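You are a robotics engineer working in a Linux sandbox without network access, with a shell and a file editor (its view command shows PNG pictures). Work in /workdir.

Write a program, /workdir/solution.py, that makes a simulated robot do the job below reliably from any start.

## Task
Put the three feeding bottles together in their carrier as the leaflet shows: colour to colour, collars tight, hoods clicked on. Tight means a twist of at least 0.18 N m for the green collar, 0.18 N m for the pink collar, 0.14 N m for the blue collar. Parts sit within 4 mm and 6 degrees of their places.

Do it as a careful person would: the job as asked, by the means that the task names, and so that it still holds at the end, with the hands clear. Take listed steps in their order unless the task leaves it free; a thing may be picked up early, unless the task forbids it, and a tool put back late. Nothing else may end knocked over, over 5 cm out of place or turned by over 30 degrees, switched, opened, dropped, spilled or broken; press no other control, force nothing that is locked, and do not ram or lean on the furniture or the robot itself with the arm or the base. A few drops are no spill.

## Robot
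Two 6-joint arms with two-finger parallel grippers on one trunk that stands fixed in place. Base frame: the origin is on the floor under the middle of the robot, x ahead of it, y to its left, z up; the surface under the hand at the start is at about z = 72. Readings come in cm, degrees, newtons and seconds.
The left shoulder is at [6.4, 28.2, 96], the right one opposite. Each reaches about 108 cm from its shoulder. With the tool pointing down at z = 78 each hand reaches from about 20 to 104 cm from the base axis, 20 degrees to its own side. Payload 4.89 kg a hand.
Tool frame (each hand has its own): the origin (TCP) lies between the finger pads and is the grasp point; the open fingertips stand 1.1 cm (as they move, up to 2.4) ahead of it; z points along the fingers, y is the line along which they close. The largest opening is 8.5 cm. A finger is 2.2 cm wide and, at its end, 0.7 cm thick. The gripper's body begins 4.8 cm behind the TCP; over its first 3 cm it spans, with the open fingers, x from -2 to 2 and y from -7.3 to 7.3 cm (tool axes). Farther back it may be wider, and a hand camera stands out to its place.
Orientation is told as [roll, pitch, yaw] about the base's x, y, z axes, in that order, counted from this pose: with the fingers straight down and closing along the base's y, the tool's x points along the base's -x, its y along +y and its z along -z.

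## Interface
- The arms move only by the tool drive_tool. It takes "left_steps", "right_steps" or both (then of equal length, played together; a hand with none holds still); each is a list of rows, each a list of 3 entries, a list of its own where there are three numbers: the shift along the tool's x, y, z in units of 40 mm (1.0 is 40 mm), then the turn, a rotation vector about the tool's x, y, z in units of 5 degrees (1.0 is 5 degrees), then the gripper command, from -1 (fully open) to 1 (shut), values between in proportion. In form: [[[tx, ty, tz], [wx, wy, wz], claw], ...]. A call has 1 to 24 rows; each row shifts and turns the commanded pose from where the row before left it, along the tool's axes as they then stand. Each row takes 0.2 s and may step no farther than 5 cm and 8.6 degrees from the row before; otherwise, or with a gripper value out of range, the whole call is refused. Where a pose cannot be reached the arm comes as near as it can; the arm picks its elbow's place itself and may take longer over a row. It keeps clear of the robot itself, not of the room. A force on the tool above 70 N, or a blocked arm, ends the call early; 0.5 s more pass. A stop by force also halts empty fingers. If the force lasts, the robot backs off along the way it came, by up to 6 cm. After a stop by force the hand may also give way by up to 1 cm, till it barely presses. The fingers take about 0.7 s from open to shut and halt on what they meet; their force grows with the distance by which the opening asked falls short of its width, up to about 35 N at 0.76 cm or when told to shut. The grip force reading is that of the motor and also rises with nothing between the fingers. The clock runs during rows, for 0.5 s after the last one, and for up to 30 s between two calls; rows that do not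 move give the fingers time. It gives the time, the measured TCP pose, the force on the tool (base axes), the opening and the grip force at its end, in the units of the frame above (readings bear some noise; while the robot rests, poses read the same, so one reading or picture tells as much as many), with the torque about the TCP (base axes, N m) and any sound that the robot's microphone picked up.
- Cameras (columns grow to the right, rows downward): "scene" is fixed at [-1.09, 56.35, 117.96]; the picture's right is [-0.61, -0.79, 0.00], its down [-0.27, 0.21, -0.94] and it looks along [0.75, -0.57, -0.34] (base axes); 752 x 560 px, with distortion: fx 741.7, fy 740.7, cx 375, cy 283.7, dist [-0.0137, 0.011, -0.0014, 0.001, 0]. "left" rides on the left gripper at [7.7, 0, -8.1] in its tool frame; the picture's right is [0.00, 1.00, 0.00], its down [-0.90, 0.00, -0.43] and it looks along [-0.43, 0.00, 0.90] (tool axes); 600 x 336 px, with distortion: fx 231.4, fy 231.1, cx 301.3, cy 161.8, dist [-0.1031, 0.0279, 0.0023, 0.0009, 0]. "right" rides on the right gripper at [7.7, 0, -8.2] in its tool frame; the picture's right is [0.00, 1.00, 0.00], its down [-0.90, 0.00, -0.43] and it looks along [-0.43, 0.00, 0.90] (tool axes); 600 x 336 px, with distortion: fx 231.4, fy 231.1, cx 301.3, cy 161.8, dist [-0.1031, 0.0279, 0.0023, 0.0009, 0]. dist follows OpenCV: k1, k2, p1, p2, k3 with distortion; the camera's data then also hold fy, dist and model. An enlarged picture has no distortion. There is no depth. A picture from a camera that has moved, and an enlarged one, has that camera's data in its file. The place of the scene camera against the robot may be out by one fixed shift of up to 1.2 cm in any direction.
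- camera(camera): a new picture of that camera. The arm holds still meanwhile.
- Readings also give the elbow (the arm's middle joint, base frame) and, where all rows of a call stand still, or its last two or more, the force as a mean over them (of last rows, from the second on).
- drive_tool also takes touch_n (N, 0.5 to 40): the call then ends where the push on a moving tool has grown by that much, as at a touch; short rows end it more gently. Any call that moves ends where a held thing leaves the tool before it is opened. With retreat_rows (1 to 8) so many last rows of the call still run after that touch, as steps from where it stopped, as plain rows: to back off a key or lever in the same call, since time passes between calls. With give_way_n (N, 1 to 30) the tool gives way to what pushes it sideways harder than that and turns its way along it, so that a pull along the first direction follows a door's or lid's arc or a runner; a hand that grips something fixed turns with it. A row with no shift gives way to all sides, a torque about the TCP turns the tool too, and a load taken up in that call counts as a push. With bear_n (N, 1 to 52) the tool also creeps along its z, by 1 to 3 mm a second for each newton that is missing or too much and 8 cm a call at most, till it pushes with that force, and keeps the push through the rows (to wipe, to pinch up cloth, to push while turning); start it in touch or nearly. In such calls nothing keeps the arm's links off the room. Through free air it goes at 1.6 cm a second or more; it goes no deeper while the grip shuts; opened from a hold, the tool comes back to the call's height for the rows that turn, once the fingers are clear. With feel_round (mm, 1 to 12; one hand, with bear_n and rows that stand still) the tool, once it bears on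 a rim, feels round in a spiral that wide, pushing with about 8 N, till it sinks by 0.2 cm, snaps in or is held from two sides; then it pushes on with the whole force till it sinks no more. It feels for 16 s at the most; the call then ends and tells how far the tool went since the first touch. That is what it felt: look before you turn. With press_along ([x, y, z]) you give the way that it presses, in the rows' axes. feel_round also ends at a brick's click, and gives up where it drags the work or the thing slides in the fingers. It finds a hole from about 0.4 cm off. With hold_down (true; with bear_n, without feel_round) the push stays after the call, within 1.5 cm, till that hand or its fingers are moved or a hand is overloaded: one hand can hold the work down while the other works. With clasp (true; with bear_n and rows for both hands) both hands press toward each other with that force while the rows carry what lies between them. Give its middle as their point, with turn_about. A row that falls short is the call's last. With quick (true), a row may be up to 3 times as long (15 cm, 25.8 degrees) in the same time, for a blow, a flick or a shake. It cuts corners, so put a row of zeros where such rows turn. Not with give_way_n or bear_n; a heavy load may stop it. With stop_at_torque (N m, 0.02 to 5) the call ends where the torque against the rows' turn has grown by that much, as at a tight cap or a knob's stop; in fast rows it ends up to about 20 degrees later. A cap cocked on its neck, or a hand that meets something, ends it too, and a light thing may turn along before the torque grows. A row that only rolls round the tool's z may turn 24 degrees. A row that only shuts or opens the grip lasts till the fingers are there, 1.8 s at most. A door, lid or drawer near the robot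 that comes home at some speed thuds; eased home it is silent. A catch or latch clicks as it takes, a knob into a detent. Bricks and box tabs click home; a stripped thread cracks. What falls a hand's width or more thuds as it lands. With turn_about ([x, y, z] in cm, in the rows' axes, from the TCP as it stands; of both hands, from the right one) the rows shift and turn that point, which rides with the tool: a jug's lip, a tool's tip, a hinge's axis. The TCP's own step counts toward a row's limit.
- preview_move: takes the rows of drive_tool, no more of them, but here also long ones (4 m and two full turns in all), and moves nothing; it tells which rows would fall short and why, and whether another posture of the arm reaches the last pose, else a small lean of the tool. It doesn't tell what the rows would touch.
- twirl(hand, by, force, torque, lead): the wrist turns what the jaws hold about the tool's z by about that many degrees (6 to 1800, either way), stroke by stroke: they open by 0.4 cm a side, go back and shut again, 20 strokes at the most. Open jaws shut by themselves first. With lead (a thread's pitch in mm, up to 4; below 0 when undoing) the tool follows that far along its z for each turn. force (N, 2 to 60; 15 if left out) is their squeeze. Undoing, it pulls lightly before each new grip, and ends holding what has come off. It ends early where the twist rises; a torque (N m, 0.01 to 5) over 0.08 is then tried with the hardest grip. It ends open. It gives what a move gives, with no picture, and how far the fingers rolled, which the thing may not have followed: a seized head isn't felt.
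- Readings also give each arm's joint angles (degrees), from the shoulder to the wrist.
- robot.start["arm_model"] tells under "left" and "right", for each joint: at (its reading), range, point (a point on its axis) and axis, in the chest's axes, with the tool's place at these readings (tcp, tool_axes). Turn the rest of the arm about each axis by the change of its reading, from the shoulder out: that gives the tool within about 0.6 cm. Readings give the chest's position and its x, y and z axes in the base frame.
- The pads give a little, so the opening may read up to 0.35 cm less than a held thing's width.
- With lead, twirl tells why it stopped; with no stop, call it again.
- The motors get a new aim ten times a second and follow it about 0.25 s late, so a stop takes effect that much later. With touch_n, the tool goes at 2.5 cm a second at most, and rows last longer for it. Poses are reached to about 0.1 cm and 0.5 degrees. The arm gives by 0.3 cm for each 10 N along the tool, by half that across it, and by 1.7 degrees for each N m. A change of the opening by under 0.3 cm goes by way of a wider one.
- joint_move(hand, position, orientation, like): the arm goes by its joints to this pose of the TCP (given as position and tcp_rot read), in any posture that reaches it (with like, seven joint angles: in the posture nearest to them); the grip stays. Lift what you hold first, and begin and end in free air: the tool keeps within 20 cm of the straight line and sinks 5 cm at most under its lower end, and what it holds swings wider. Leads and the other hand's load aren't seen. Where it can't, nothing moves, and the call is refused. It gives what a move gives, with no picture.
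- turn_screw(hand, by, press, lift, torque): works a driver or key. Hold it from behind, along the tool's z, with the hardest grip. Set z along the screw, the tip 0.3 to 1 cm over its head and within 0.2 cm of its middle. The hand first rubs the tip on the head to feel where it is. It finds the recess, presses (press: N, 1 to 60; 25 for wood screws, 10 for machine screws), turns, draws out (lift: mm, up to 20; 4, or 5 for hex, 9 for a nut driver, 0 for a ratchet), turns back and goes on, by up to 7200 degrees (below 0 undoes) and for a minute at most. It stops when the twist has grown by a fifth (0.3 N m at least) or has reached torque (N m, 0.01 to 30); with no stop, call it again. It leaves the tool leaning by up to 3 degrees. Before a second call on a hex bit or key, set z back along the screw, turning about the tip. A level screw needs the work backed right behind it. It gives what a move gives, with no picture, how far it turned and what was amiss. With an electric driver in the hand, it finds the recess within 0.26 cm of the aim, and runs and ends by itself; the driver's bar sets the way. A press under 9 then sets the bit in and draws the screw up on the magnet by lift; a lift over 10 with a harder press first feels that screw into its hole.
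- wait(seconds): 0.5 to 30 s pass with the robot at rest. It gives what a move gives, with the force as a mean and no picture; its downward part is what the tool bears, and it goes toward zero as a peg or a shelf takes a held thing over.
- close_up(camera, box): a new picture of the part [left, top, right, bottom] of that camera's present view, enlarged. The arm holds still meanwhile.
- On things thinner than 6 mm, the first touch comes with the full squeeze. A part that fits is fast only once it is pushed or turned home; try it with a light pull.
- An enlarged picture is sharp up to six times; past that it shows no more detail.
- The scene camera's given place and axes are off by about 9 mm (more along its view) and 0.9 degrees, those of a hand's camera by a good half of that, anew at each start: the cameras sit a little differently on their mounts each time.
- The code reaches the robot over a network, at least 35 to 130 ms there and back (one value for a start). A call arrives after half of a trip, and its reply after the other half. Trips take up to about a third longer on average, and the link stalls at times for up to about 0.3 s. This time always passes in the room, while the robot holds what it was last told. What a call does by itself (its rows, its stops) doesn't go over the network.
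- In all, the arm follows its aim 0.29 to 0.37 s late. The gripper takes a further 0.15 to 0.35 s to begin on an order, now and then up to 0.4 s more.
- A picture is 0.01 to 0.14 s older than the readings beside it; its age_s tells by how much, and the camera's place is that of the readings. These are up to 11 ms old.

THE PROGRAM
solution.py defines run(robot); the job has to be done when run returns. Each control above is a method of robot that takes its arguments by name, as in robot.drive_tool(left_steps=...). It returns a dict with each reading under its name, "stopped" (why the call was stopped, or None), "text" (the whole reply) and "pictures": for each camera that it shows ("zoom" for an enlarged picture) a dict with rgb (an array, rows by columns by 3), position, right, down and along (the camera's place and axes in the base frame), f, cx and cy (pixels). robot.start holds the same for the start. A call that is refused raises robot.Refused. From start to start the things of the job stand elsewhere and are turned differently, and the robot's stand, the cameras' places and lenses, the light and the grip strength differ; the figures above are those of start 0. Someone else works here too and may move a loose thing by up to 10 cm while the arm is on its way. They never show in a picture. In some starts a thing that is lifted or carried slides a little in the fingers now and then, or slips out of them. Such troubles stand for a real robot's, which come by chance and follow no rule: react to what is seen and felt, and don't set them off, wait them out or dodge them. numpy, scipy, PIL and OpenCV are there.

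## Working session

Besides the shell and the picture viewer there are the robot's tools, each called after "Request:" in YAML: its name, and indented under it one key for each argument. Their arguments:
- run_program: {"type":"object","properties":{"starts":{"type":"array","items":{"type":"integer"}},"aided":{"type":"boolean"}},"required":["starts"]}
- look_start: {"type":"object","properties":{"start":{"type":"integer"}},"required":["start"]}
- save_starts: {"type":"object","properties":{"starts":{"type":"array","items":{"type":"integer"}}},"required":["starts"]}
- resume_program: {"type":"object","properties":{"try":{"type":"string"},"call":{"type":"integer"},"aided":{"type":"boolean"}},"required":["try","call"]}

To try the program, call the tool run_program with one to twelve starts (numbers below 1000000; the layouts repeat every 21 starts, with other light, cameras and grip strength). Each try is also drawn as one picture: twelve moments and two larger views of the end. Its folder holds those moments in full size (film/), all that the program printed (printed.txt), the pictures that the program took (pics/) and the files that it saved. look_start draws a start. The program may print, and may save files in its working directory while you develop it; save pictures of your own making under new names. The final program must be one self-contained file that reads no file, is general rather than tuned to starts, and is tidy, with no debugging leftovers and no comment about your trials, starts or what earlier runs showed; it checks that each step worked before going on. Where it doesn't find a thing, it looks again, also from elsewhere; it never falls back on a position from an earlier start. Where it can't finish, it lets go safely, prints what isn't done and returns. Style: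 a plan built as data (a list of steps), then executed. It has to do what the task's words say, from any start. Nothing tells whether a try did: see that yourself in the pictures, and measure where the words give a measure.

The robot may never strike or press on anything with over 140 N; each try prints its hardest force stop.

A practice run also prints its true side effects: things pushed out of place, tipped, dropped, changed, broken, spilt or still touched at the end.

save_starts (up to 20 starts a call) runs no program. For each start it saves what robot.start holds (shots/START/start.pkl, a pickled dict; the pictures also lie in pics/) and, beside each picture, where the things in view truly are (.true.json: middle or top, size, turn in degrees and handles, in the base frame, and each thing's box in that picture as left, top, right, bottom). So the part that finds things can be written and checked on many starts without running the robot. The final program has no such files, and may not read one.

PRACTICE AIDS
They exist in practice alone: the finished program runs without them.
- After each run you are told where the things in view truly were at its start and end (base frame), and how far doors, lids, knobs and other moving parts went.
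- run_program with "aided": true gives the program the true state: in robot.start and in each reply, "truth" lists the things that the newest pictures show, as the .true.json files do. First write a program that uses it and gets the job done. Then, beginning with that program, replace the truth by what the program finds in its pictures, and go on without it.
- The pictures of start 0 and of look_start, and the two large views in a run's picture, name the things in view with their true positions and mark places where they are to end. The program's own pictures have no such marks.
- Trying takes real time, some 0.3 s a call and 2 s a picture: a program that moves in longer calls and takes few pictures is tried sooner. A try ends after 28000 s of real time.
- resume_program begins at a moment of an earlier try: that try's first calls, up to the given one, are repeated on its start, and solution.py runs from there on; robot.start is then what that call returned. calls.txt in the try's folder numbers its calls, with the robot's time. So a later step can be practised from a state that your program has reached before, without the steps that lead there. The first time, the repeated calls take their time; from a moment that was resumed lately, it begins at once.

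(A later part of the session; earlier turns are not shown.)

```bash
cd /workdir && cat src/e_rig.py src/h_plan.py
```

```text
# ---------------------------------------------------------------- moving

TOOL_DOWN = np.diag([-1.0, 1.0, -1.0])
PARKED = {hand: Pose(np.array([42.0, 55.0 * SIDE[hand], 106.0]), TOOL_DOWN) for hand in HANDS}
ROOMY = 2.5
GROUND = ("table", "board")


class World:
    """What is known of the things on the table."""

    def __init__(self):
        self.table = 72.0
        self.carrier = self.board = None
        self.fixed, self.loose, self.mounted = [], [], {}

    def things(self):
        always = [block("trunk", (-23, -25, 0), (13, 25, 115)), block("table", (0, -120, 60), (150, 120, self.table))]
        return always + self.fixed + (self.carrier.things() if self.carrier else []) + self.loose + list(self.mounted.values())

    def stack(self, colour):
        """The cup of that colour and what is in it."""
        return [self.carrier.cups[colour]] + [part for (_, place), part in self.mounted.items() if place == colour]

    def distances(self, spheres):
        """The distance of the spheres from each thing that is near them."""
        points, radii, things = spheres[:, :3], spheres[:, 3], self.things()
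        near = cdist([thing.middle for thing in things], points) - radii < [[thing.size + ROOMY] for thing in things]
        return {thing: (thing.distance(points[close]) - radii[close]).min() for thing, close in zip(things, near) if close.any()}

    def room(self, spheres):
        return min(ROOMY + 0.5, *self.distances(spheres).values())

    def ground(self, points):
        """The height of the board or the table under the points."""
        over = np.all(np.abs(self.board.pose.local(points)[..., :2]) < self.board.extent[:2] / 2, axis=-1)
        return np.where(over, self.board.pose.at[2], self.table)

    def loose_top(self):
        """The height under which a loose thing may stand anywhere."""
        return max([part.surface()[:, 2].max() for part in self.loose], default=self.table)


class Arm:
    """One arm: its readings, the pose and opening last asked of it, and what it holds (in the tool frame)."""

    def __init__(self, name, start):
        self.name, self.mount, self.lens, self.load = name, Mount(), start["pictures"][name], None
        self.read(start)
        self.aim, self.asked, self.grip, self.way_out = self.pose, OPEN, None, 0.0

    def read(self, reply):
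        turned = Rotation.from_euler("xyz", reply[f"{self.name}_tcp_rot"], degrees=True).as_matrix()
        self.pose = Pose(np.array(reply[f"{self.name}_position"], float), turned @ TOOL_DOWN)
        self.gap = reply[f"{self.name}_finger_gap"]
        self.force, self.moment = np.array(reply[f"{self.name}_ft_force"]), np.array(reply[f"{self.name}_moment"])

    def holds(self):
        """Whether something keeps the fingers from the opening asked."""
        return self.gap > self.asked + 0.4

    def hull(self, pose=None):
        return hull(self.name, pose or self.pose, max(self.gap, self.asked), self.load)


class Rig:
    """The robot's arms and cameras."""

    def __init__(self, robot, world):
        self.robot, self.world = robot, world
        self.arms = [Arm(hand, robot.start) for hand in HANDS]
        self.reply, self.heard = robot.start, ""

    def other(self, arm):
        return self.arms[1 - self.arms.index(arm)]

    def drive(self, arm, poses, **options):
        """Plays the poses, one to a row. Tells whether the move was stopped."""
        self.heard = ""
        for first in range(0, len(poses), 24):
            rows, claw = [], 1 - 2 * arm.asked / OPEN
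            for pose in poses[first:first + 24]:
                twist = Rotation.from_matrix(arm.aim.axes.T @ pose.axes).as_rotvec(degrees=True)
                rows.append([(arm.aim.local(pose.at) / 4).tolist(), (twist / 5).tolist(), float(claw)])
                arm.aim = pose
            self.reply = self.robot.drive_tool(**{f"{arm.name}_steps": rows}, **options)
            self.heard += " ".join(line for line in self.reply["text"].splitlines() if line.startswith("heard"))
            for each in self.arms:
                each.read(self.reply)
            if self.reply["stopped"]:
                arm.aim = arm.pose
                return True
        return False

    def shift(self, arm, goal, step=2.0, rest=1, **options):
        """Goes straight to the goal and rests there for some rows. Tells whether the move was stopped."""
        return self.drive(arm, glide(arm.name, arm.aim, goal, step) + [goal] * rest, **options)

    def settle(self, arm, goal, tolerance=0.04):
        """Takes out what is left between the tool, which is in free air, and the goal."""
        for _ in range(4):
            if apart(arm.pose.at, goal.at) < tolerance and np.abs(arm.pose.axes - goal.axes).max() < 0.006:
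                return
            arm.aim = arm.pose
            if self.shift(arm, goal):
                raise Trouble(f"the {arm.name} hand was stopped")

    def set_gap(self, arm, gap):
        arm.asked = float(np.clip(gap, 0, OPEN))
        self.drive(arm, [arm.aim])

    def room(self, arm, poses):
        """The least distance of the arm, at these poses, from the things and from the other arm."""
        if min(posture(arm.name, pose).spare for pose in poses) < 0:
            return -np.inf
        hulls, other = [arm.hull(pose) for pose in poses], self.other(arm).hull()
        return min(self.world.room(np.concatenate(hulls)), *(distance_between(each, other) for each in hulls))

    def route(self, arm, goal):
        """The lowest free way to the goal: up, across and down."""
        ends = (arm.aim, goal)
        wanted = [min(self.room(arm, [end]) - 0.3, ROOMY - 1) for end in ends]
        floor = self.world.loose_top() + 1 if apart(goal.at[:2], arm.aim.at[:2]) > 5 else self.world.table
        ways = []
        for height in np.arange(min(end.at[2] for end in ends), 122, 3.0):
            above = [end.shifted(UP * max(height - end.at[2], 0)) for end in ends]
            legs = [glide(arm.name, a, b) for a, b in zip((ends[0], *above), (*above, goal))]
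            crossing = above[:1] + legs[1]
            lowest = min((spheres[:, 2] - spheres[:, 3]).min() for spheres in map(arm.hull, crossing))
            if lowest < floor:
                continue
            rooms = np.array([self.room(arm, poses) for poses in (legs[0], crossing, legs[2])])
            path = [pose for leg, rise in zip(legs, (above[0].at[2] - ends[0].at[2], 1, above[1].at[2] - goal.at[2]))
                    if rise > 0 for pose in leg + leg[-1:]]
            if np.all(rooms >= [wanted[0], ROOMY, wanted[1]]):
                return path
            ways.append((rooms.min(), path))
        room, path = max(ways, key=lambda way: way[0], default=(-np.inf, None))
        if room < max(min(0.2, *wanted), -1.0):
            raise Trouble(f"the {arm.name} hand has no free way")
        return path

    def travel(self, arm, goal, gap=None, alone=True):
        """Goes to the goal through free air, with the other arm parked if alone."""
        other = self.other(arm)
        if alone and apart(other.aim.at, PARKED[other.name].at) > 1:
            self.travel(other, PARKED[other.name], alone=False)
        if gap is not None:
            arm.asked = gap
        if self.drive(arm, self.route(arm, goal)):
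            raise Trouble(f"the {arm.name} hand was stopped on its way")
        if apart(arm.pose.at, goal.at) > 1:
            arm.aim = arm.pose
            raise Trouble(f"the {arm.name} hand fell short")

    def view_from(self, arm, eye, target, yaw):
        """Takes the camera to eye or, failing that, to the nearest free place toward the robot or higher up."""
        for back, rise in sorted(product(range(0, 25, 4), range(0, 17, 4)), key=sum):
            goal = camera_pose(eye + [-back, 0, rise], target, yaw)
            if self.world.room(arm.hull(goal)) >= ROOMY and posture(arm.name, goal).spare > 10:
                return self.travel(arm, goal)
        raise Trouble(f"the {arm.name} camera has no place to look from")

    def look(self, arm, target=None, radius=None, at_load=False):
        """A picture from the arm's camera; with a target, enlarged to show that radius about it."""
        if target is None:
            picture = self.robot.camera(camera=arm.name)["pictures"][arm.name]
        else:
            whole = View(arm.lens, arm.mount, arm.pose)
            half = whole.size / 2 * np.clip(2 * radius / whole.pixel_size(target) / whole.size[1], 1 / 6, 1)
            middle = np.clip(whole.project(target), half, whole.size - half)
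            box = np.r_[middle - half, middle + half].astype(int).tolist()
            picture = self.robot.close_up(camera=arm.name, box=box)["pictures"]["zoom"]
        pieces = [placed(each.pose, piece) for each in self.arms if apart(each.pose.at, arm.pose.at) < 45
                  for piece in gripper(round(each.gap, 1))[:-4 if each is arm else None] + skin(None if at_load else each.load)]
        return View(picture, arm.mount, arm.pose, pieces)


# ---------------------------------------------------------------- planning how to hold things

AMPLE, HOVER = 1.5, 6.0


@dataclass(frozen=True)
class Grip:
    """A way to hold a part: its width there and the band of its height that the pads take. Held so,
    it may have to be let go as much as drop over its seat."""
    width: float
    low: float
    high: float
    cost: float = 0.0
    drop: float = 0.0

    @property
    def wide(self):
        return self.width + 1.4

    @property
    def tight(self):
        return max(self.width - 1.3, 0.0)

    def pose(self, part, side, lean):
        """The tool pose that closes along side and leans by that many degrees from the part's axis."""
        side = unit(side - part.axis * (part.axis @ side))
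        pointing = turn(side, lean) @ -part.axis
        axes = np.array([np.cross(side, pointing), side, pointing]).T
        up = part.axis @ axes
        inward = np.array([np.copysign(1, up[0]), 0, -1])
        inset = inward * np.minimum(1.1, (self.high - self.low) / 4 / (np.abs(up) + 1e-6))
        lowest_corner = np.array([-1.1 * inward[0], 0, fingertip(self.width)])
        return Pose(part.at(self.low + inset @ up) - axes @ (lowest_corner + inset), axes)

    def agrees(self, gap):
        return -0.55 < gap - self.width < 0.3


GRIPS = {"bottle": [Grip(5.2, 5.5, 8.5), Grip(5.2, 4.0, 8.5, cost=0.1)],
         "tube": [Grip(1.7, 7.95, 8.7), Grip(3.6, 6.9, 8.4, cost=0.3, drop=0.8)],
         "teat": [Grip(2.5, 0.45, 1.3), Grip(1.15, 2.6, 4.0, cost=0.6)],
         "collar": [Grip(5.04, 0.25, 1.2)],
         "hood": [Grip(5.06, 0.5, 2.4)]}


@dataclass
class Grasp:
    """A grip on a part where it is now."""
    arm: Arm
    part: Part
    grip: Grip
    side: np.ndarray
    lean: float

    @property
    def pose(self):
        return self.grip.pose(self.part, self.side, self.lean)

    @property
    def depth(self):
        """How far the tool has to back for the fingertips to clear the part."""
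        return depth(self.pose.relative(self.part))

    def cost(self, world):
        pose, lifted = self.pose, self.pose.shifted(3 * UP)
        return crowding(world, self.arm, [(pose, self.grip.width), (lifted, self.grip.width, pose.relative(self.part))] + [
            (pose.backed(back), self.grip.wide) for back in np.linspace(0, self.depth + HOVER, 5)], self.part)


def depth(load):
    return fingertip(2 * load.solid.radius) - load.surface()[:, 2].min() + 1.0


def crowding(world, arm, stands, work):
    """A cost for how near the arm comes to things and to its joints' ends in these (pose, gap[, load])
    stands; infinite where it would touch. It may touch the part that it works on, and come close to
    what is above or below that."""
    spare = min(posture(arm.name, stand[0]).spare for stand in stands)
    if spare < 4:
        return np.inf
    cost = max(1 - spare / 25, 0) ** 2
    for thing, distance in world.distances(np.concatenate([hull(arm.name, *stand) for stand in stands])).items():
        if thing is not work:
            margin = 0.35 if thing.kind in GROUND or apart(thing.middle[:2], work.middle[:2]) < 1 else AMPLE
            cost += 2 * max(1 - distance / margin, 0) ** 3 if distance > 0.08 else np.inf
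    return cost


def cheapest(options, further_cost):
    """The least total cost among the (cost, option) pairs, and its option or None."""
    least, best = np.inf, None
    for cost, option in sorted(options, key=lambda each: each[0]):
        if cost >= least:
            break
        cost += further_cost(option)
        if cost < least:
            least, best = cost, option
    return least, best


@cache
def nominal_load(kind, grip, lean):
    """The part in the tool frame, or None if the gripper would press on it with more than the pads."""
    part = Part(kind, "grey", np.zeros(3))
    load = grip.pose(part, heading(0), lean).relative(part)
    pads, body = (np.concatenate(pieces) for pieces in np.split(np.array(gripper(round(grip.width, 1)), object), [4]))
    free = [(load.distance(spheres[:, :3]) - spheres[:, 3]).min() for spheres in (pads, body)]
    return load if free[0] > -0.15 and free[1] > 0.15 else None


def seating(tool, load, seat):
    """The pose next to tool that puts the load on the seat."""
    axes = turn_onto(tool.axes @ load.axis, seat.axis) @ tool.axes
    return Pose(seat.foot - axes @ load.foot, axes)


def plan_seating(world, arm, grip, load, seat):
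    """The cost and the tool pose of the best way to put the load on the seat."""
    def cost(pose):
        pose = pose.shifted(grip.drop * UP)
        return crowding(world, arm, [(pose.shifted(rise * UP), grip.width) for rise in (0, 4, 9, 14)]
                        + [(pose.backed(back), grip.wide) for back in (0, 3, 6, 10)], seat)

    first = seating(Pose(seat.foot, TOOL_DOWN), load, seat)
    poses = [first.turned(turn(UP, degrees), seat.foot) for degrees in range(0, 360, 15)]
    return cheapest([(abs(posture(arm.name, pose).roll) / 900, pose) for pose in poses], cost)


def plan_grasp(rig, parts, seat):
    """The best grasp on one of the parts with which it can be put on the seat, or None."""
    @cache
    def seating_cost(arm, grip, lean):
        return plan_seating(rig.world, arm, grip, nominal_load(seat.kind, grip, lean), seat)[0]

    def cost(grasp):
        placing = seating_cost(grasp.arm, grasp.grip, grasp.lean)
        return placing + grasp.cost(rig.world) if placing < np.inf else placing

    options = []
    for part, grip, lean, spin in product(parts, GRIPS[seat.kind], range(-80, 81, 10), range(0, 360, 15)):
        side = turn(part.axis, spin) @ unit(np.cross(part.axis, UP) if part.tilt > 5 else heading(90))
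        steepness = angle_between(turn(side, lean) @ part.axis, UP)
        if steepness < 65 and nominal_load(seat.kind, grip, lean):
            for arm in rig.arms:
                far = apart(part.middle, PARKED[arm.name].at) / 100
                options.append((grip.cost + abs(lean) / 40 + (steepness / 45) ** 2 + far, Grasp(arm, part, grip, side, lean)))
    return cheapest(options, cost)[1]


def plan_lookout(rig, arm, above, base):
    """A pose beside above from which the arm's camera sees base past the load."""
    def hidden(pose):
        view = View(arm.lens, arm.mount, pose, [placed(pose, piece) for piece in gripper(round(arm.gap, 1))[:4] + skin(arm.load)])
        return 1 - view.shows(base.outline(view.eye)[0]).mean() if rig.room(arm, [pose]) > 1.0 else np.inf

    shifts = [distance * heading(degrees) + rise * UP for distance, degrees, rise in product((3, 6, 9), range(0, 360, 45), (0, 4))]
    return cheapest([(np.linalg.norm(shift) / 40, above.shifted(shift)) for shift in shifts], hidden)[1] or above


def plan_watch(rig, arm, poses, target):
    """A pose from which the other arm's camera sees the target from the side, along the line on which
    this arm's fingers close, while this arm goes through the poses."""
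    watcher, side = rig.other(arm), poses[0].axes[:, 1]
    worker = np.concatenate([hull(arm.name, pose, arm.grip.wide) for pose in poses])
    points = target + np.arange(-3, 4)[:, None] * UP
    neighbours = [part for part in rig.world.things() if isinstance(part, Part) and apart(part.middle[:2], target[:2]) > 3]

    def cost(pose):
        spheres = watcher.hull(pose)
        if posture(watcher.name, pose).spare < 8 or min(rig.world.room(spheres), distance_between(spheres, worker)) < ROOMY:
            return np.inf
        try:
            rig.route(watcher, pose)
        except Trouble:
            return np.inf
        return np.any([part.hides(points, pose.place(CAMERA.at)) for part in neighbours], axis=0).mean()

    options = []
    for yaw, rise, distance in product(range(0, 360, 15), (15, 25, 40), (26, 33)):
        eye = target + distance * (np.sin(np.radians(rise)) * UP - np.cos(np.radians(rise)) * heading(yaw))
        askew = 1 - abs(heading(yaw) @ side)
        options.append((2 * askew + rise / 100 + distance / 60 + apart(eye, watcher.aim.at) / 150, camera_pose(eye, target, yaw)))
    return cheapest(options, cost)[1]


HOLD, TWIST = Grip(5.2, 4.6, 8.5), Grip(5.04, 0.0, 1.2)


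def plan_tightening(rig, bottle, collar):
    """A grasp that holds the bottle from the side, and the grasps on the collar at the two ends of the
    longest stroke beside it; or None."""
    world, yaws = rig.world, np.arange(0, 360, 10)

    @cache
    def twisting(arm):
        """The arm's hull at each yaw at which it is free of the things."""
        poses = [TWIST.pose(collar, heading(yaw), 0) for yaw in yaws]
        stands = [[(pose, TWIST.width), (pose, TWIST.wide), (pose.backed(4), TWIST.wide)] for pose in poses]
        return [hull(arm.name, *stand[1]) if crowding(world, arm, stand, collar) < 2 else None for stand in stands]

    def stroke(hold):
        """The first yaw, and the angle, of the longest clockwise stroke."""
        holder = hull(hold.arm.name, hold.pose, HOLD.width)
        free = [each is not None and distance_between(each, holder) > 0.5 for each in twisting(rig.other(hold.arm))]
        lengths = [np.argmin([free[i - k] for k in range(8)] + [False]) - 1 for i in range(len(yaws))]
        rolls = [abs(posture(rig.other(hold.arm).name, TWIST.pose(collar, heading(yaw), 0)).roll) for yaw in yaws]
        first = np.argmax(np.array(lengths) - np.array(rolls) / 400)
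        return yaws[first], 10 * lengths[first]

    def cost(hold):
        stands = [(hold.pose.backed(back), HOLD.wide - 0.3) for back in np.linspace(0, hold.depth + 2, 4)]
        crowded = crowding(world, hold.arm, stands, bottle)
        angle = stroke(hold)[1] if crowded < np.inf else 0
        return crowded + (70 - angle) / 20 if angle >= 20 else np.inf

    options = [(abs(abs(lean) - 65) / 50, Grasp(arm, bottle, HOLD, heading(yaw), lean))
               for arm, yaw, lean in product(rig.arms, range(0, 360, 15), (-50, -58, -66, -74, -82, 66, 74, 82, 90))]
    hold = cheapest(options, cost)[1]
    if hold is None:
        return None
    yaw, angle = stroke(hold)
    return hold, Grasp(rig.other(hold.arm), collar, TWIST, heading(yaw), 0), angle
```

```bash
cd /workdir && cat src/i_job.py src/j_run.py dev/dbg.py
```

```text
# ---------------------------------------------------------------- the job

@dataclass(frozen=True)
class Seat:
    """Where a kind of part goes: what it is centred on, how high its foot ends over the cup's floor, how far
    over that it first meets anything, and the push in newtons that takes it home."""
    on: str
    height: float
    entry: float
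    push: float


SEATS = {"bottle": Seat("cup", 0.0, 3.2, 8), "tube": Seat("bottle", 3.7, 1.0, 5), "teat": Seat("tube", 11.45, 0.9, 6),
         "collar": Seat("bottle", 10.7, 1.1, 8), "hood": Seat("collar", 11.3, 0.9, 25)}
OWN_COLOURS = {"tube": "white", "teat": "amber"}
TIGHT = {"green": 0.18, "pink": 0.18, "blue": 0.14}
TWIST_MARGIN, PITCH = 0.15, 0.3

# Places for the cameras as (eye, target, yaw). They are given from the middle cup and for the left hand.
OVER_TABLE = [((-22, 40, 38), (-8, 36, 0), 0), ((3, 42, 36), (0, 36, 0), 0), ((3, 14, 38), (-2, 14, 0), 0), ((-22, 12, 38), (-8, 14, 0), 0)]
NEAR_CARRIER = [((-3, 12, 25), (-3, 0, 0), -90), ((-22, 0, 24), (-2, 0, 0), 0), ((-4, 0, 26), (-3, 0, 0), 0), ((-6, -9, 25), (-2, 0, 0), 70)]
ELSEWHERE = [(0, 0, 0), (8, -9, -4), (-5, 9, -2), (4, 16, 2)]


class Changed(Trouble):
    """The things are not where they were last seen."""


def colour_of(kind, place):
    return OWN_COLOURS.get(kind, place)


class Job:
    """The steps of the job. Each checks its own result and raises Trouble if that is not as it should be."""

    def __init__(self, robot):
        self.world = World()
        self.rig = Rig(robot, self.world)
        self.tight, self.surveyed, self.just_surveyed = set(), False, False

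    # ------------------------------------------------------------ looking

    def tour(self, arm, places, offset=(0, 0, 0)):
        """Takes the camera to each of the places in turn."""
        mirror = np.array([1, SIDE[arm.name], 1])
        for eye, target, yaw in places:
            origin = self.world.carrier.pose.at
            self.rig.view_from(arm, origin + np.add(eye, offset) * mirror, origin + target * mirror, yaw * mirror[1])
            yield

    def set_up(self):
        """Finds the carrier, calibrates the cameras on it and finds everything else."""
        world, rig = self.world, self.rig
        world.fixed = [block("unknown", (25, -80, world.table), (115, 80, 99))]
        for (x, y), arm in product(((52, 4), (66, -6), (40, 20), (75, 25)), rig.arms):
            eye = np.array([x, y * SIDE[arm.name], 115.0])
            rig.view_from(arm, eye, eye + [12, 0, -42], 0)
            world.carrier = find_carrier([rig.look(arm)], world.table)
            if world.carrier:
                break
        else:
            raise Trouble("the carrier is not to be seen")
        behind = world.carrier.pose.at[0] + 18
        world.fixed = [block("unknown", (20, -70, world.table), (100, 70, 83)), block("unknown", (behind, -70, world.table), (behind + 20, 70, 98.5))]
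        views, zooms = [], []
        for arm in rig.arms:
            for i, _ in enumerate(self.tour(arm, OVER_TABLE + NEAR_CARRIER)):
                views.append(rig.look(arm))
                zooms += [rig.look(arm, (dot.foot + 2 * cup.middle) / 3, 5)
                          for dot, cup in zip(world.carrier.dots, world.carrier.cups.values()) if i > 1]
        mounts = [arm.mount for arm in rig.arms]
        carrier, score = fit_carrier(world.carrier, zooms, (2, 1.2, 0.7, 0.4, 0.25, 0.2), mounts=mounts, table=world.table)
        if score < 0.35:
            raise Trouble("the cameras could not be calibrated on the carrier")
        for view in views:
            view.update()
        world.carrier, world.table = carrier, carrier.pose.at[2] - Carrier.RISE
        world.board = find_board(views, carrier)
        world.fixed = [world.board, *find_pegs(views, world.board), find_leaflet(views, carrier)]
        self.find_parts([view for view in views if view.eye[2] > world.table + 32])

    def missing(self):
        """The kinds and colours of the parts that are neither in their places, nor held, nor known to lie about."""
        wanted = Counter((kind, colour_of(kind, place)) for kind, place in product(SEATS, COLOURS))
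        known = [*self.world.loose, *self.world.mounted.values(), *(arm.load for arm in self.rig.arms if arm.load)]
        return list((wanted - Counter((part.kind, part.colour) for part in known)).elements())

    def find_parts(self, views):
        world = self.world
        world.loose = []
        world.loose = detect(self.missing(), views, world, world.board.pose.at[:2] - [26, 62], world.board.pose.at[:2] + [34, 62])
        self.surveyed = not self.missing()

    def survey(self):
        """Finds the carrier and the loose parts anew, looking from elsewhere while any is missing."""
        world = self.world
        for offset in ELSEWHERE:
            views = [self.rig.look(arm) for arm in self.rig.arms for _ in self.tour(arm, OVER_TABLE, offset)]
            old, mounted = world.carrier, list(world.mounted.values())
            new, score = fit_carrier(old, views, (1.5, 0.8, 0.4), mounted)
            if score < 0.35:
                new = fit_carrier(find_carrier(views, world.table) or old, views, (1.5, 0.8, 0.4))[0]
            world.carrier = new
            world.mounted = {key: new.pose.carried(old.pose.relative(part)) for key, part in world.mounted.items()}
            self.find_parts(views)
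            if self.surveyed:
                break
        self.surveyed = self.just_surveyed = True

    def check_around(self, arm, point, radius):
        """Makes sure that no loose part near the point has been moved."""
        near = [part for part in self.world.loose if apart(part.middle[:2], point[:2]) < radius]
        if near and not self.just_surveyed:
            view = self.rig.look(arm)
            for part in near:
                others = [thing for thing in self.world.things() if isinstance(thing, Part) and thing is not part]
                if Edges(part, view, 0.5, others).share > 0.7 and filled(part, [view], others) < 0.2:
                    raise Changed(f"the {part.name} has been moved")

    def sight_loose(self, part, views):
        """Measures a loose part afresh."""
        seen = fit_loose(part, views, self.world, self.world.things(), (1.0, 0.5, 0.25), lean=6)
        if seen.score < 0.15:
            raise Changed(f"the {part.name} is not where it was")
        self.world.loose[self.world.loose.index(part)] = seen
        return seen

    def sight_standing(self, part, views):
        """Measures afresh where a cup, or a part in its place, stands."""
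        seen = fit(part, views, (0.8, 0.4, 0.2), self.world.things(), 0, lambda _: [(UP, _.foot, part.foot[2], 0.002)])
        if seen.score < 0.25 or apart(seen.foot, part.foot) > 0.6 and not self.just_surveyed:
            raise Changed(f"the {part.name} in the carrier is not where it was")
        return seen

    def sight_load(self, arm):
        """Measures, with both cameras, how the part sits between the fingers. Tells by how much that has changed."""
        side = arm.pose.axes[:, 1]
        guess = replace(arm.pose.carried(arm.load), pinch=side * np.sqrt(max(1 - arm.gap / arm.grip.width, 0)))
        views = [self.rig.look(each, guess.middle, guess.size + 1, at_load=True) for each in self.rig.arms]

        def centred(part):
            return [(side, part.at(height), side @ arm.pose.at, 0.01) for height in (arm.grip.low, arm.grip.high)]

        seen = max((fit(guess, views, reaches, self.world.things(), lean, centred)
                    for reaches, lean in (((0.5, 0.3, 0.15), 4), ((2.0, 1.0, 0.5, 0.3, 0.15), 15))), key=lambda part: part.score)
        if seen.score < 0.25:
            raise Trouble(f"the {guess.name} cannot be made out between the fingers")
        arm.load = arm.pose.relative(replace(seen, pinch=arm.load.pinch))
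        return max(apart(seen.at(height), guess.at(height)) for height in (0, seen.solid.height))

    # ------------------------------------------------------------ handling

    def reach(self, grasp, sight):
        """Brings the open fingers round a part, which sight(part, views) measures on the way."""
        rig, arm, views = self.rig, grasp.arm, []
        for back in (HOVER, 0):
            goal = grasp.pose.backed(grasp.depth + back)
            if rig.shift(arm, goal):
                raise Changed(f"the {arm.name} hand met something")
            rig.settle(arm, goal, 0.15 if back else 0.04)
            views.append(rig.look(arm, grasp.part.middle, grasp.part.size + 1))
            before, grasp = grasp, replace(grasp, part=sight(grasp.part, views))
            if apart(grasp.pose.at, before.pose.at) > 0.7 or grasp.cost(self.world) == np.inf:
                raise Trouble(f"the {grasp.part.name} needs another grasp")
        rig.settle(arm, grasp.pose.backed(grasp.depth))
        arm.way_out = grasp.depth
        if rig.shift(arm, grasp.pose, step=0.5, touch_n=6):
            raise Changed(f"the fingers met something at the {grasp.part.name}")
        rig.settle(arm, grasp.pose)
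        return grasp

    def let_go(self, arm):
        """Opens the fingers and draws them back."""
        self.rig.set_gap(arm, arm.grip.wide)
        arm.load = None
        self.rig.shift(arm, arm.aim.backed(arm.way_out), step=1.0)
        arm.way_out = 0.0

    def take(self, parts, seat):
        """Picks up the one of the parts that is easiest to put on the seat. Tells which arm has it."""
        rig = self.rig
        grasp = plan_grasp(rig, parts, seat)
        if grasp is None:
            raise Changed(f"there is no way to take the {seat.name}")
        arm = grasp.arm
        arm.grip = grasp.grip
        rig.travel(arm, grasp.pose.backed(grasp.depth + HOVER), grasp.grip.wide)
        self.check_around(arm, grasp.part.middle, 20)
        grasp = self.reach(grasp, self.sight_loose)
        self.just_surveyed = False
        rig.set_gap(arm, grasp.grip.tight)
        if not grasp.grip.agrees(arm.gap):
            raise Changed(f"the fingers missed the {seat.name}")
        self.world.loose.remove(grasp.part)
        arm.load = grasp.pose.relative(grasp.part)
        rig.shift(arm, arm.aim.shifted(3 * UP), step=0.8)
        arm.way_out = 0.0
        return arm

    def lower(self, arm, goal, seat, rule):
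        """Lowers the load from over the seat until it bears. Tells how far it is then from being home."""
        rig = self.rig
        rig.shift(arm, goal.shifted((rule.entry + arm.grip.drop + 0.6) * UP), step=0.5, touch_n=5)
        if not rig.reply["stopped"]:
            rig.settle(arm, goal.shifted((rule.entry + arm.grip.drop + 0.6) * UP))
            rig.shift(arm, goal.shifted(-(0.4 + rule.push / 25) * UP), step=0.2, touch_n=rule.push)
        if not arm.holds():
            raise Changed(f"the {seat.name} has left the fingers")
        return arm.pose.carried(arm.load).foot[2] - seat.foot[2]

    def insert(self, arm, kind, place):
        """Puts the load into its place. Gives the seat."""
        world, rig, rule = self.world, self.rig, SEATS[kind]
        seat = self.seat(kind, place)
        top = max(part.at(part.solid.height)[2] for part in world.stack(place))
        over = (top + 1.0 - seat.foot[2]) * UP
        goal = plan_seating(world, arm, arm.grip, arm.load, seat)[1]
        if goal is None:
            raise Trouble(f"the {seat.name} cannot be put in as it is held")
        base = world.stack(place)[(["cup", *SEATS]).index(rule.on)]
        rig.travel(arm, plan_lookout(rig, arm, goal.shifted(over + UP), base))
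        views = [rig.look(arm, base.middle, base.size + 1)]
        rig.shift(arm, goal.shifted(over + UP))
        head = np.r_[seat.foot[:2], top + 1.5]
        watch = plan_watch(rig, arm, [goal, goal.shifted(over + UP), goal.backed(depth(arm.load) + 3)], head)
        if watch is None:
            raise Trouble(f"there is no place to watch the {seat.name} from")
        rig.travel(rig.other(arm), watch, OPEN, alone=False)
        views.append(rig.look(rig.other(arm), base.middle, base.size + 1))
        seat.foot[:2] = self.sight_standing(base, views).foot[:2]
        for _ in range(3):
            change = self.sight_load(arm)
            goal = seating(goal, arm.load, seat)
            rig.shift(arm, goal.shifted(over))
            if change < 0.3:
                break
        rig.settle(arm, goal.shifted(over), 0.1)
        short = self.lower(arm, goal, seat, rule)
        if short > arm.grip.drop + 0.35 or kind == "hood" and "snap" not in rig.heard:
            rig.shift(arm, goal.shifted(over), step=1.0)
            raise Trouble(f"the {seat.name} stopped {short:.1f} cm short of its place")
        arm.way_out = depth(arm.load)
        self.let_go(arm)
        return seat

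    def seat(self, kind, place):
        return Part(kind, colour_of(kind, place), self.world.carrier.cups[place].foot + SEATS[kind].height * UP)

    def inspect(self, arm, seat, place):
        """Measures, with both cameras, a part that should be on its seat."""
        rig = self.rig
        rig.shift(arm, arm.aim.backed(3))
        views = [rig.look(each, seat.middle, seat.size + 1) for each in rig.arms]
        rig.travel(rig.other(arm), PARKED[rig.other(arm).name], alone=False)
        return fit(seat, views, (1.0, 0.5, 0.25), [thing for thing in self.world.things() if thing is not seat], lean=5)

    # ------------------------------------------------------------ the steps

    def put(self, kind, place):
        world, seat = self.world, self.seat(kind, place)
        arm = next((arm for arm in self.rig.arms if arm.load), None)
        arm = arm or self.take([part for part in world.loose if part.name == seat.name], seat)
        seat = world.mounted[kind, place] = self.insert(arm, kind, place)
        seen = self.inspect(arm, seat, place)
        if seen.score < 0.2 or apart(seen.middle, seat.middle) > 0.45 or seen.tilt > 7:
            del world.mounted[kind, place]
            raise Changed(f"the {seat.name} is not in its place")

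    def stroke(self, turner, start, angle, torque):
        """Turns the collar clockwise by the angle at most. Tells whether the torque was reached."""
        rig, axis = self.rig, start.at

        def turned(degrees):
            return start.turned(turn(UP, -degrees), axis).shifted(-degrees / 360 * PITCH * UP)

        rig.set_gap(turner, TWIST.tight)
        if not TWIST.agrees(turner.gap):
            raise Changed("the fingers missed the collar")
        if not rig.drive(turner, [turned(degrees) for degrees in np.linspace(0, angle, angle // 4 + 1)[1:]], stop_at_torque=0.13):
            return False
        done = bearing(start.axes[:, 0] @ turn(UP, bearing(turner.pose.axes[:, 0])))
        for degrees in np.arange(done, angle + 2, 2):
            rig.drive(turner, [turned(degrees)] * 4)
            if turner.moment[2] >= torque:
                return True
        return False

    def tighten(self, _, place):
        world, rig = self.world, self.rig
        plan = plan_tightening(rig, world.mounted["bottle", place], world.mounted["collar", place])
        if plan is None:
            raise Changed(f"there is no way to hold the {place} bottle")
        hold, twist, angle = plan
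        holder, turner = hold.arm, twist.arm
        holder.grip, turner.grip = HOLD, TWIST
        rig.travel(holder, hold.pose.backed(hold.depth + 2), HOLD.wide - 0.3)
        self.check_around(holder, hold.pose.backed(10).at, 25)
        hold = replace(hold, part=self.sight_standing(hold.part, [rig.look(holder, hold.part.middle, 7)]))
        rig.settle(holder, hold.pose.backed(hold.depth))
        holder.way_out = hold.depth + 2
        if rig.shift(holder, hold.pose, step=0.5, touch_n=6):
            raise Changed(f"the fingers met something at the {place} bottle")
        rig.settle(holder, hold.pose)
        rig.set_gap(holder, HOLD.tight)
        if not HOLD.agrees(holder.gap):
            raise Changed(f"the fingers missed the {place} bottle")
        rig.travel(turner, twist.pose.backed(7), TWIST.wide, alone=False)
        start = replace(twist, part=self.sight_standing(twist.part, [rig.look(turner, twist.part.middle, 4)])).pose
        rig.settle(turner, start.backed(4))
        turner.way_out = 7.0
        if rig.shift(turner, start, step=0.5, touch_n=6):
            raise Changed(f"the fingers met something at the {place} collar")
        for count in range(1200 // angle):
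            rig.settle(turner, start, 0.07)
            if self.stroke(turner, start, angle, TIGHT[place] + TWIST_MARGIN):
                break
            rig.set_gap(turner, TWIST.wide - 0.3)
            rig.shift(turner, start)
        else:
            raise Trouble(f"the {place} collar does not tighten")
        self.let_go(turner)
        self.let_go(holder)
        seat = replace(twist.part, foot=twist.part.foot - 0.6 * UP)
        seen = self.inspect(turner, seat, place)
        world.mounted["collar", place] = seat
        self.tight.add(place)

    def has(self, step):
        return step.place in self.tight if step.action is Job.tighten else (step.kind, step.place) in self.world.mounted

    def recover(self, trouble):
        """Gets the hands clear after a trouble, and notes what is no longer known."""
        for arm in sorted(self.rig.arms, key=lambda arm: -arm.pose.at[2]):
            if arm.load and not arm.holds():
                arm.load, self.surveyed = None, False
            if arm.way_out and not arm.load:
                self.let_go(arm)
        if isinstance(trouble, Changed):
            self.surveyed = False

    def clear_off(self):
        for arm in self.rig.arms:
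            self.rig.travel(arm, PARKED[arm.name], alone=False)


# ---------------------------------------------------------------- the plan

@dataclass(frozen=True)
class Step:
    """stage is the step's number on the leaflet; within a stage the order is free."""
    stage: int
    action: callable
    kind: str
    place: str

    def __str__(self):
        return f"{self.action.__name__} the {self.kind} at the {self.place} mark"


PLAN = [Step(stage, action, kind, place)
        for stage, (action, kind) in enumerate([(Job.put, "bottle"), (Job.put, "tube"), (Job.put, "teat"), (Job.put, "collar"),
                                                (Job.tighten, "collar"), (Job.put, "hood")])
        for place in COLOURS]
TRIES = 5


def execute(job, plan):
    """Works through the plan until it is done or a step keeps failing."""
    failures, step = Counter(), None
    while left := [step for step in plan if not job.has(step)]:
        if not any(arm.load for arm in job.rig.arms):
            step = min(left, key=lambda step: (step.stage, failures[step]))
        if failures[step] >= TRIES:
            return
        try:
            if job.world.board is None:
                job.set_up()
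            if not job.surveyed:
                job.survey()
            step.action(job, step.kind, step.place)
        except Trouble as trouble:
            print(f"Trying to {step}: {trouble}.")
            failures[step] += 1
            job.recover(trouble)


def run(robot):
    job = Job(robot)
    execute(job, PLAN)
    job.clear_off()
    left = [str(step) for step in PLAN if not job.has(step)]
    print("Not done: " + "; ".join(left) if left else "All three bottles are put together.")

# ---- development logging
import pickle, time
LOG=open('log.txt','w'); VIEWS=[]; TRUTH={}
def log(*a): print(*a,file=LOG,flush=True)
def r2(x): return np.round(x,2).tolist()
def terr(p):
    n=p.kind if p.kind in('teat','tube') else p.colour
    C=[t for t in TRUTH.get('now') or [] if n in t['name'] and t['name'].split()[-1]==p.kind]
    if not C: return ''
    t=min(C,key=lambda t:apart(np.array(t['centre']),p.middle))
    return f"ERR {r2(p.middle-t['centre'])} tilt {p.tilt:.1f}/{t['tilt']}"
class Spy:
    def __init__(s,r): s.r=r; s.start=r.start; s.n=0; s.t=0
    def __getattr__(s,k):
        f=getattr(s.r,k)
        if not callable(f): return f
        def g(**kw):
            r=f(**kw); s.n+=1; s.t=r.get('time',s.t)
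            if k in('camera','close_up'): TRUTH['now']=(r.get('truth') or [])+(TRUTH['last'] if TRUTH.get('n')==s.n-1 else []); TRUTH['last']=r.get('truth') or []; TRUTH['n']=s.n; TRUTH['pic']=r['pictures'].get('zoom') or r['pictures'][kw['camera']]
            else:
                ex=[l[:110] for l in r['text'].split('\n') if not l.startswith(('left_','right_','chest','time')) and 'joints allow' not in l and l.strip()]
                h='left' if 'left_steps' in kw else 'right'; o={a:b for a,b in kw.items() if 'steps' not in a}
                if ex or VERB: log('    #',s.n,h,o,r[h+'_position'],'gap',r[h+'_finger_gap'],'F',r[h+'_ft_force'],'M',r[h+'_moment'],ex)
            return r
        return g
VERB=False
def wrap(cls,name,show):
    f=getattr(cls,name)
    def g(*a,**k):
        try: r=f(*a,**k)
        except Trouble as e: log(f'  {name} TROUBLE #{SPY.n}',e); raise
        m=show(r,*a[1:],**k)
        if m is not None: log(f'  {name} #{SPY.n} t{SPY.t:.0f}',m)
        return r
    g.__name__=name; setattr(cls,name,g)
_fit=fit; _look=Rig.look; LAST={}
def fit(part,views,*a,**k):
    r=_fit(part,views,*a,**k); LAST['fit']=r
    if len(views)<3: VIEWS.append(dict(n=SPY.n,who=__import__('sys')._getframe(1).f_code.co_name,guess=(part.kind,part.colour,part.foot,part.axis,0,part.pinch),got=(r.foot,r.axis,r.score),views=[v.rec for v in views],truth=TRUTH.get('now')))
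    return r
def look(s,arm,*a,**k):
    v=_look(s,arm,*a,**k); pic=dict(TRUTH['pic']); pic['rgb']=cv2.imencode('.jpg',pic['rgb'],[1,97])[1]
    v.rec=dict(n=SPY.n,hand=arm.name,pic=pic,pose=(arm.pose.at,arm.pose.axes),gap=arm.gap,pieces=[p.astype(np.float32) for p in v.pieces],zoom=bool(a)); ALL.append(v.rec)
    return v
Rig.look=look; ALL=[]
wrap(Job,'sight_loose',lambda r,p,v:f'{r.name} sc {r.score:.2f} d {r2(r.middle-p.middle)} {terr(r)}')
wrap(Job,'sight_standing',lambda r,p,v:f'{r.name} sc {r.score:.2f} d {r2(r.middle-p.middle)} {terr(r)}')
wrap(Job,'sight_load',lambda r,a:f"gap {a.gap} sc {LAST['fit'].score:.2f} change {r:.2f} {terr(a.pose.carried(a.load))}")
wrap(Job,'inspect',lambda r,a,s,p:f'{r.name} sc {r.score:.2f} d {r2(r.middle-s.middle)} {terr(r)}')
wrap(Job,'lower',lambda r,a,*_:f'short {r:.2f} F {r2(a.force)}')
wrap(Job,'reach',lambda r,*a:f'{r.arm.name} w{r.grip.width} lean {r.lean}')
wrap(Job,'stroke',lambda r,a,s,an,t:f'{r} {an} M {r2(a.moment)} F {r2(a.force)}' if r or VERB else None)
wrap(Job,'find_parts',lambda r,v:' '.join(f'{p.kind[:2]}{p.score:.2f}' for p in JOB.world.loose))
_recover=Job.recover
def recover(s,t): log('TROUBLE',SPY.n,t); _recover(s,t)
Job.recover=recover
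_init=Job.__init__
def init(s,r):
    global JOB; JOB=s; _init(s,r)
Job.__init__=init
_run=run
def run(robot):
    global SPY; SPY=Spy(robot); t=time.process_time()
    try: _run(SPY)
    finally:
        log('cpu',round(time.process_time()-t),'calls',SPY.n,'time',SPY.t)
        pickle.dump(dict(fits=VIEWS,all=ALL,mounts={a.name:(a.mount.shift,a.mount.turn,a.mount.grey) for a in JOB.rig.arms}),open('fits.pkl','wb'))
```

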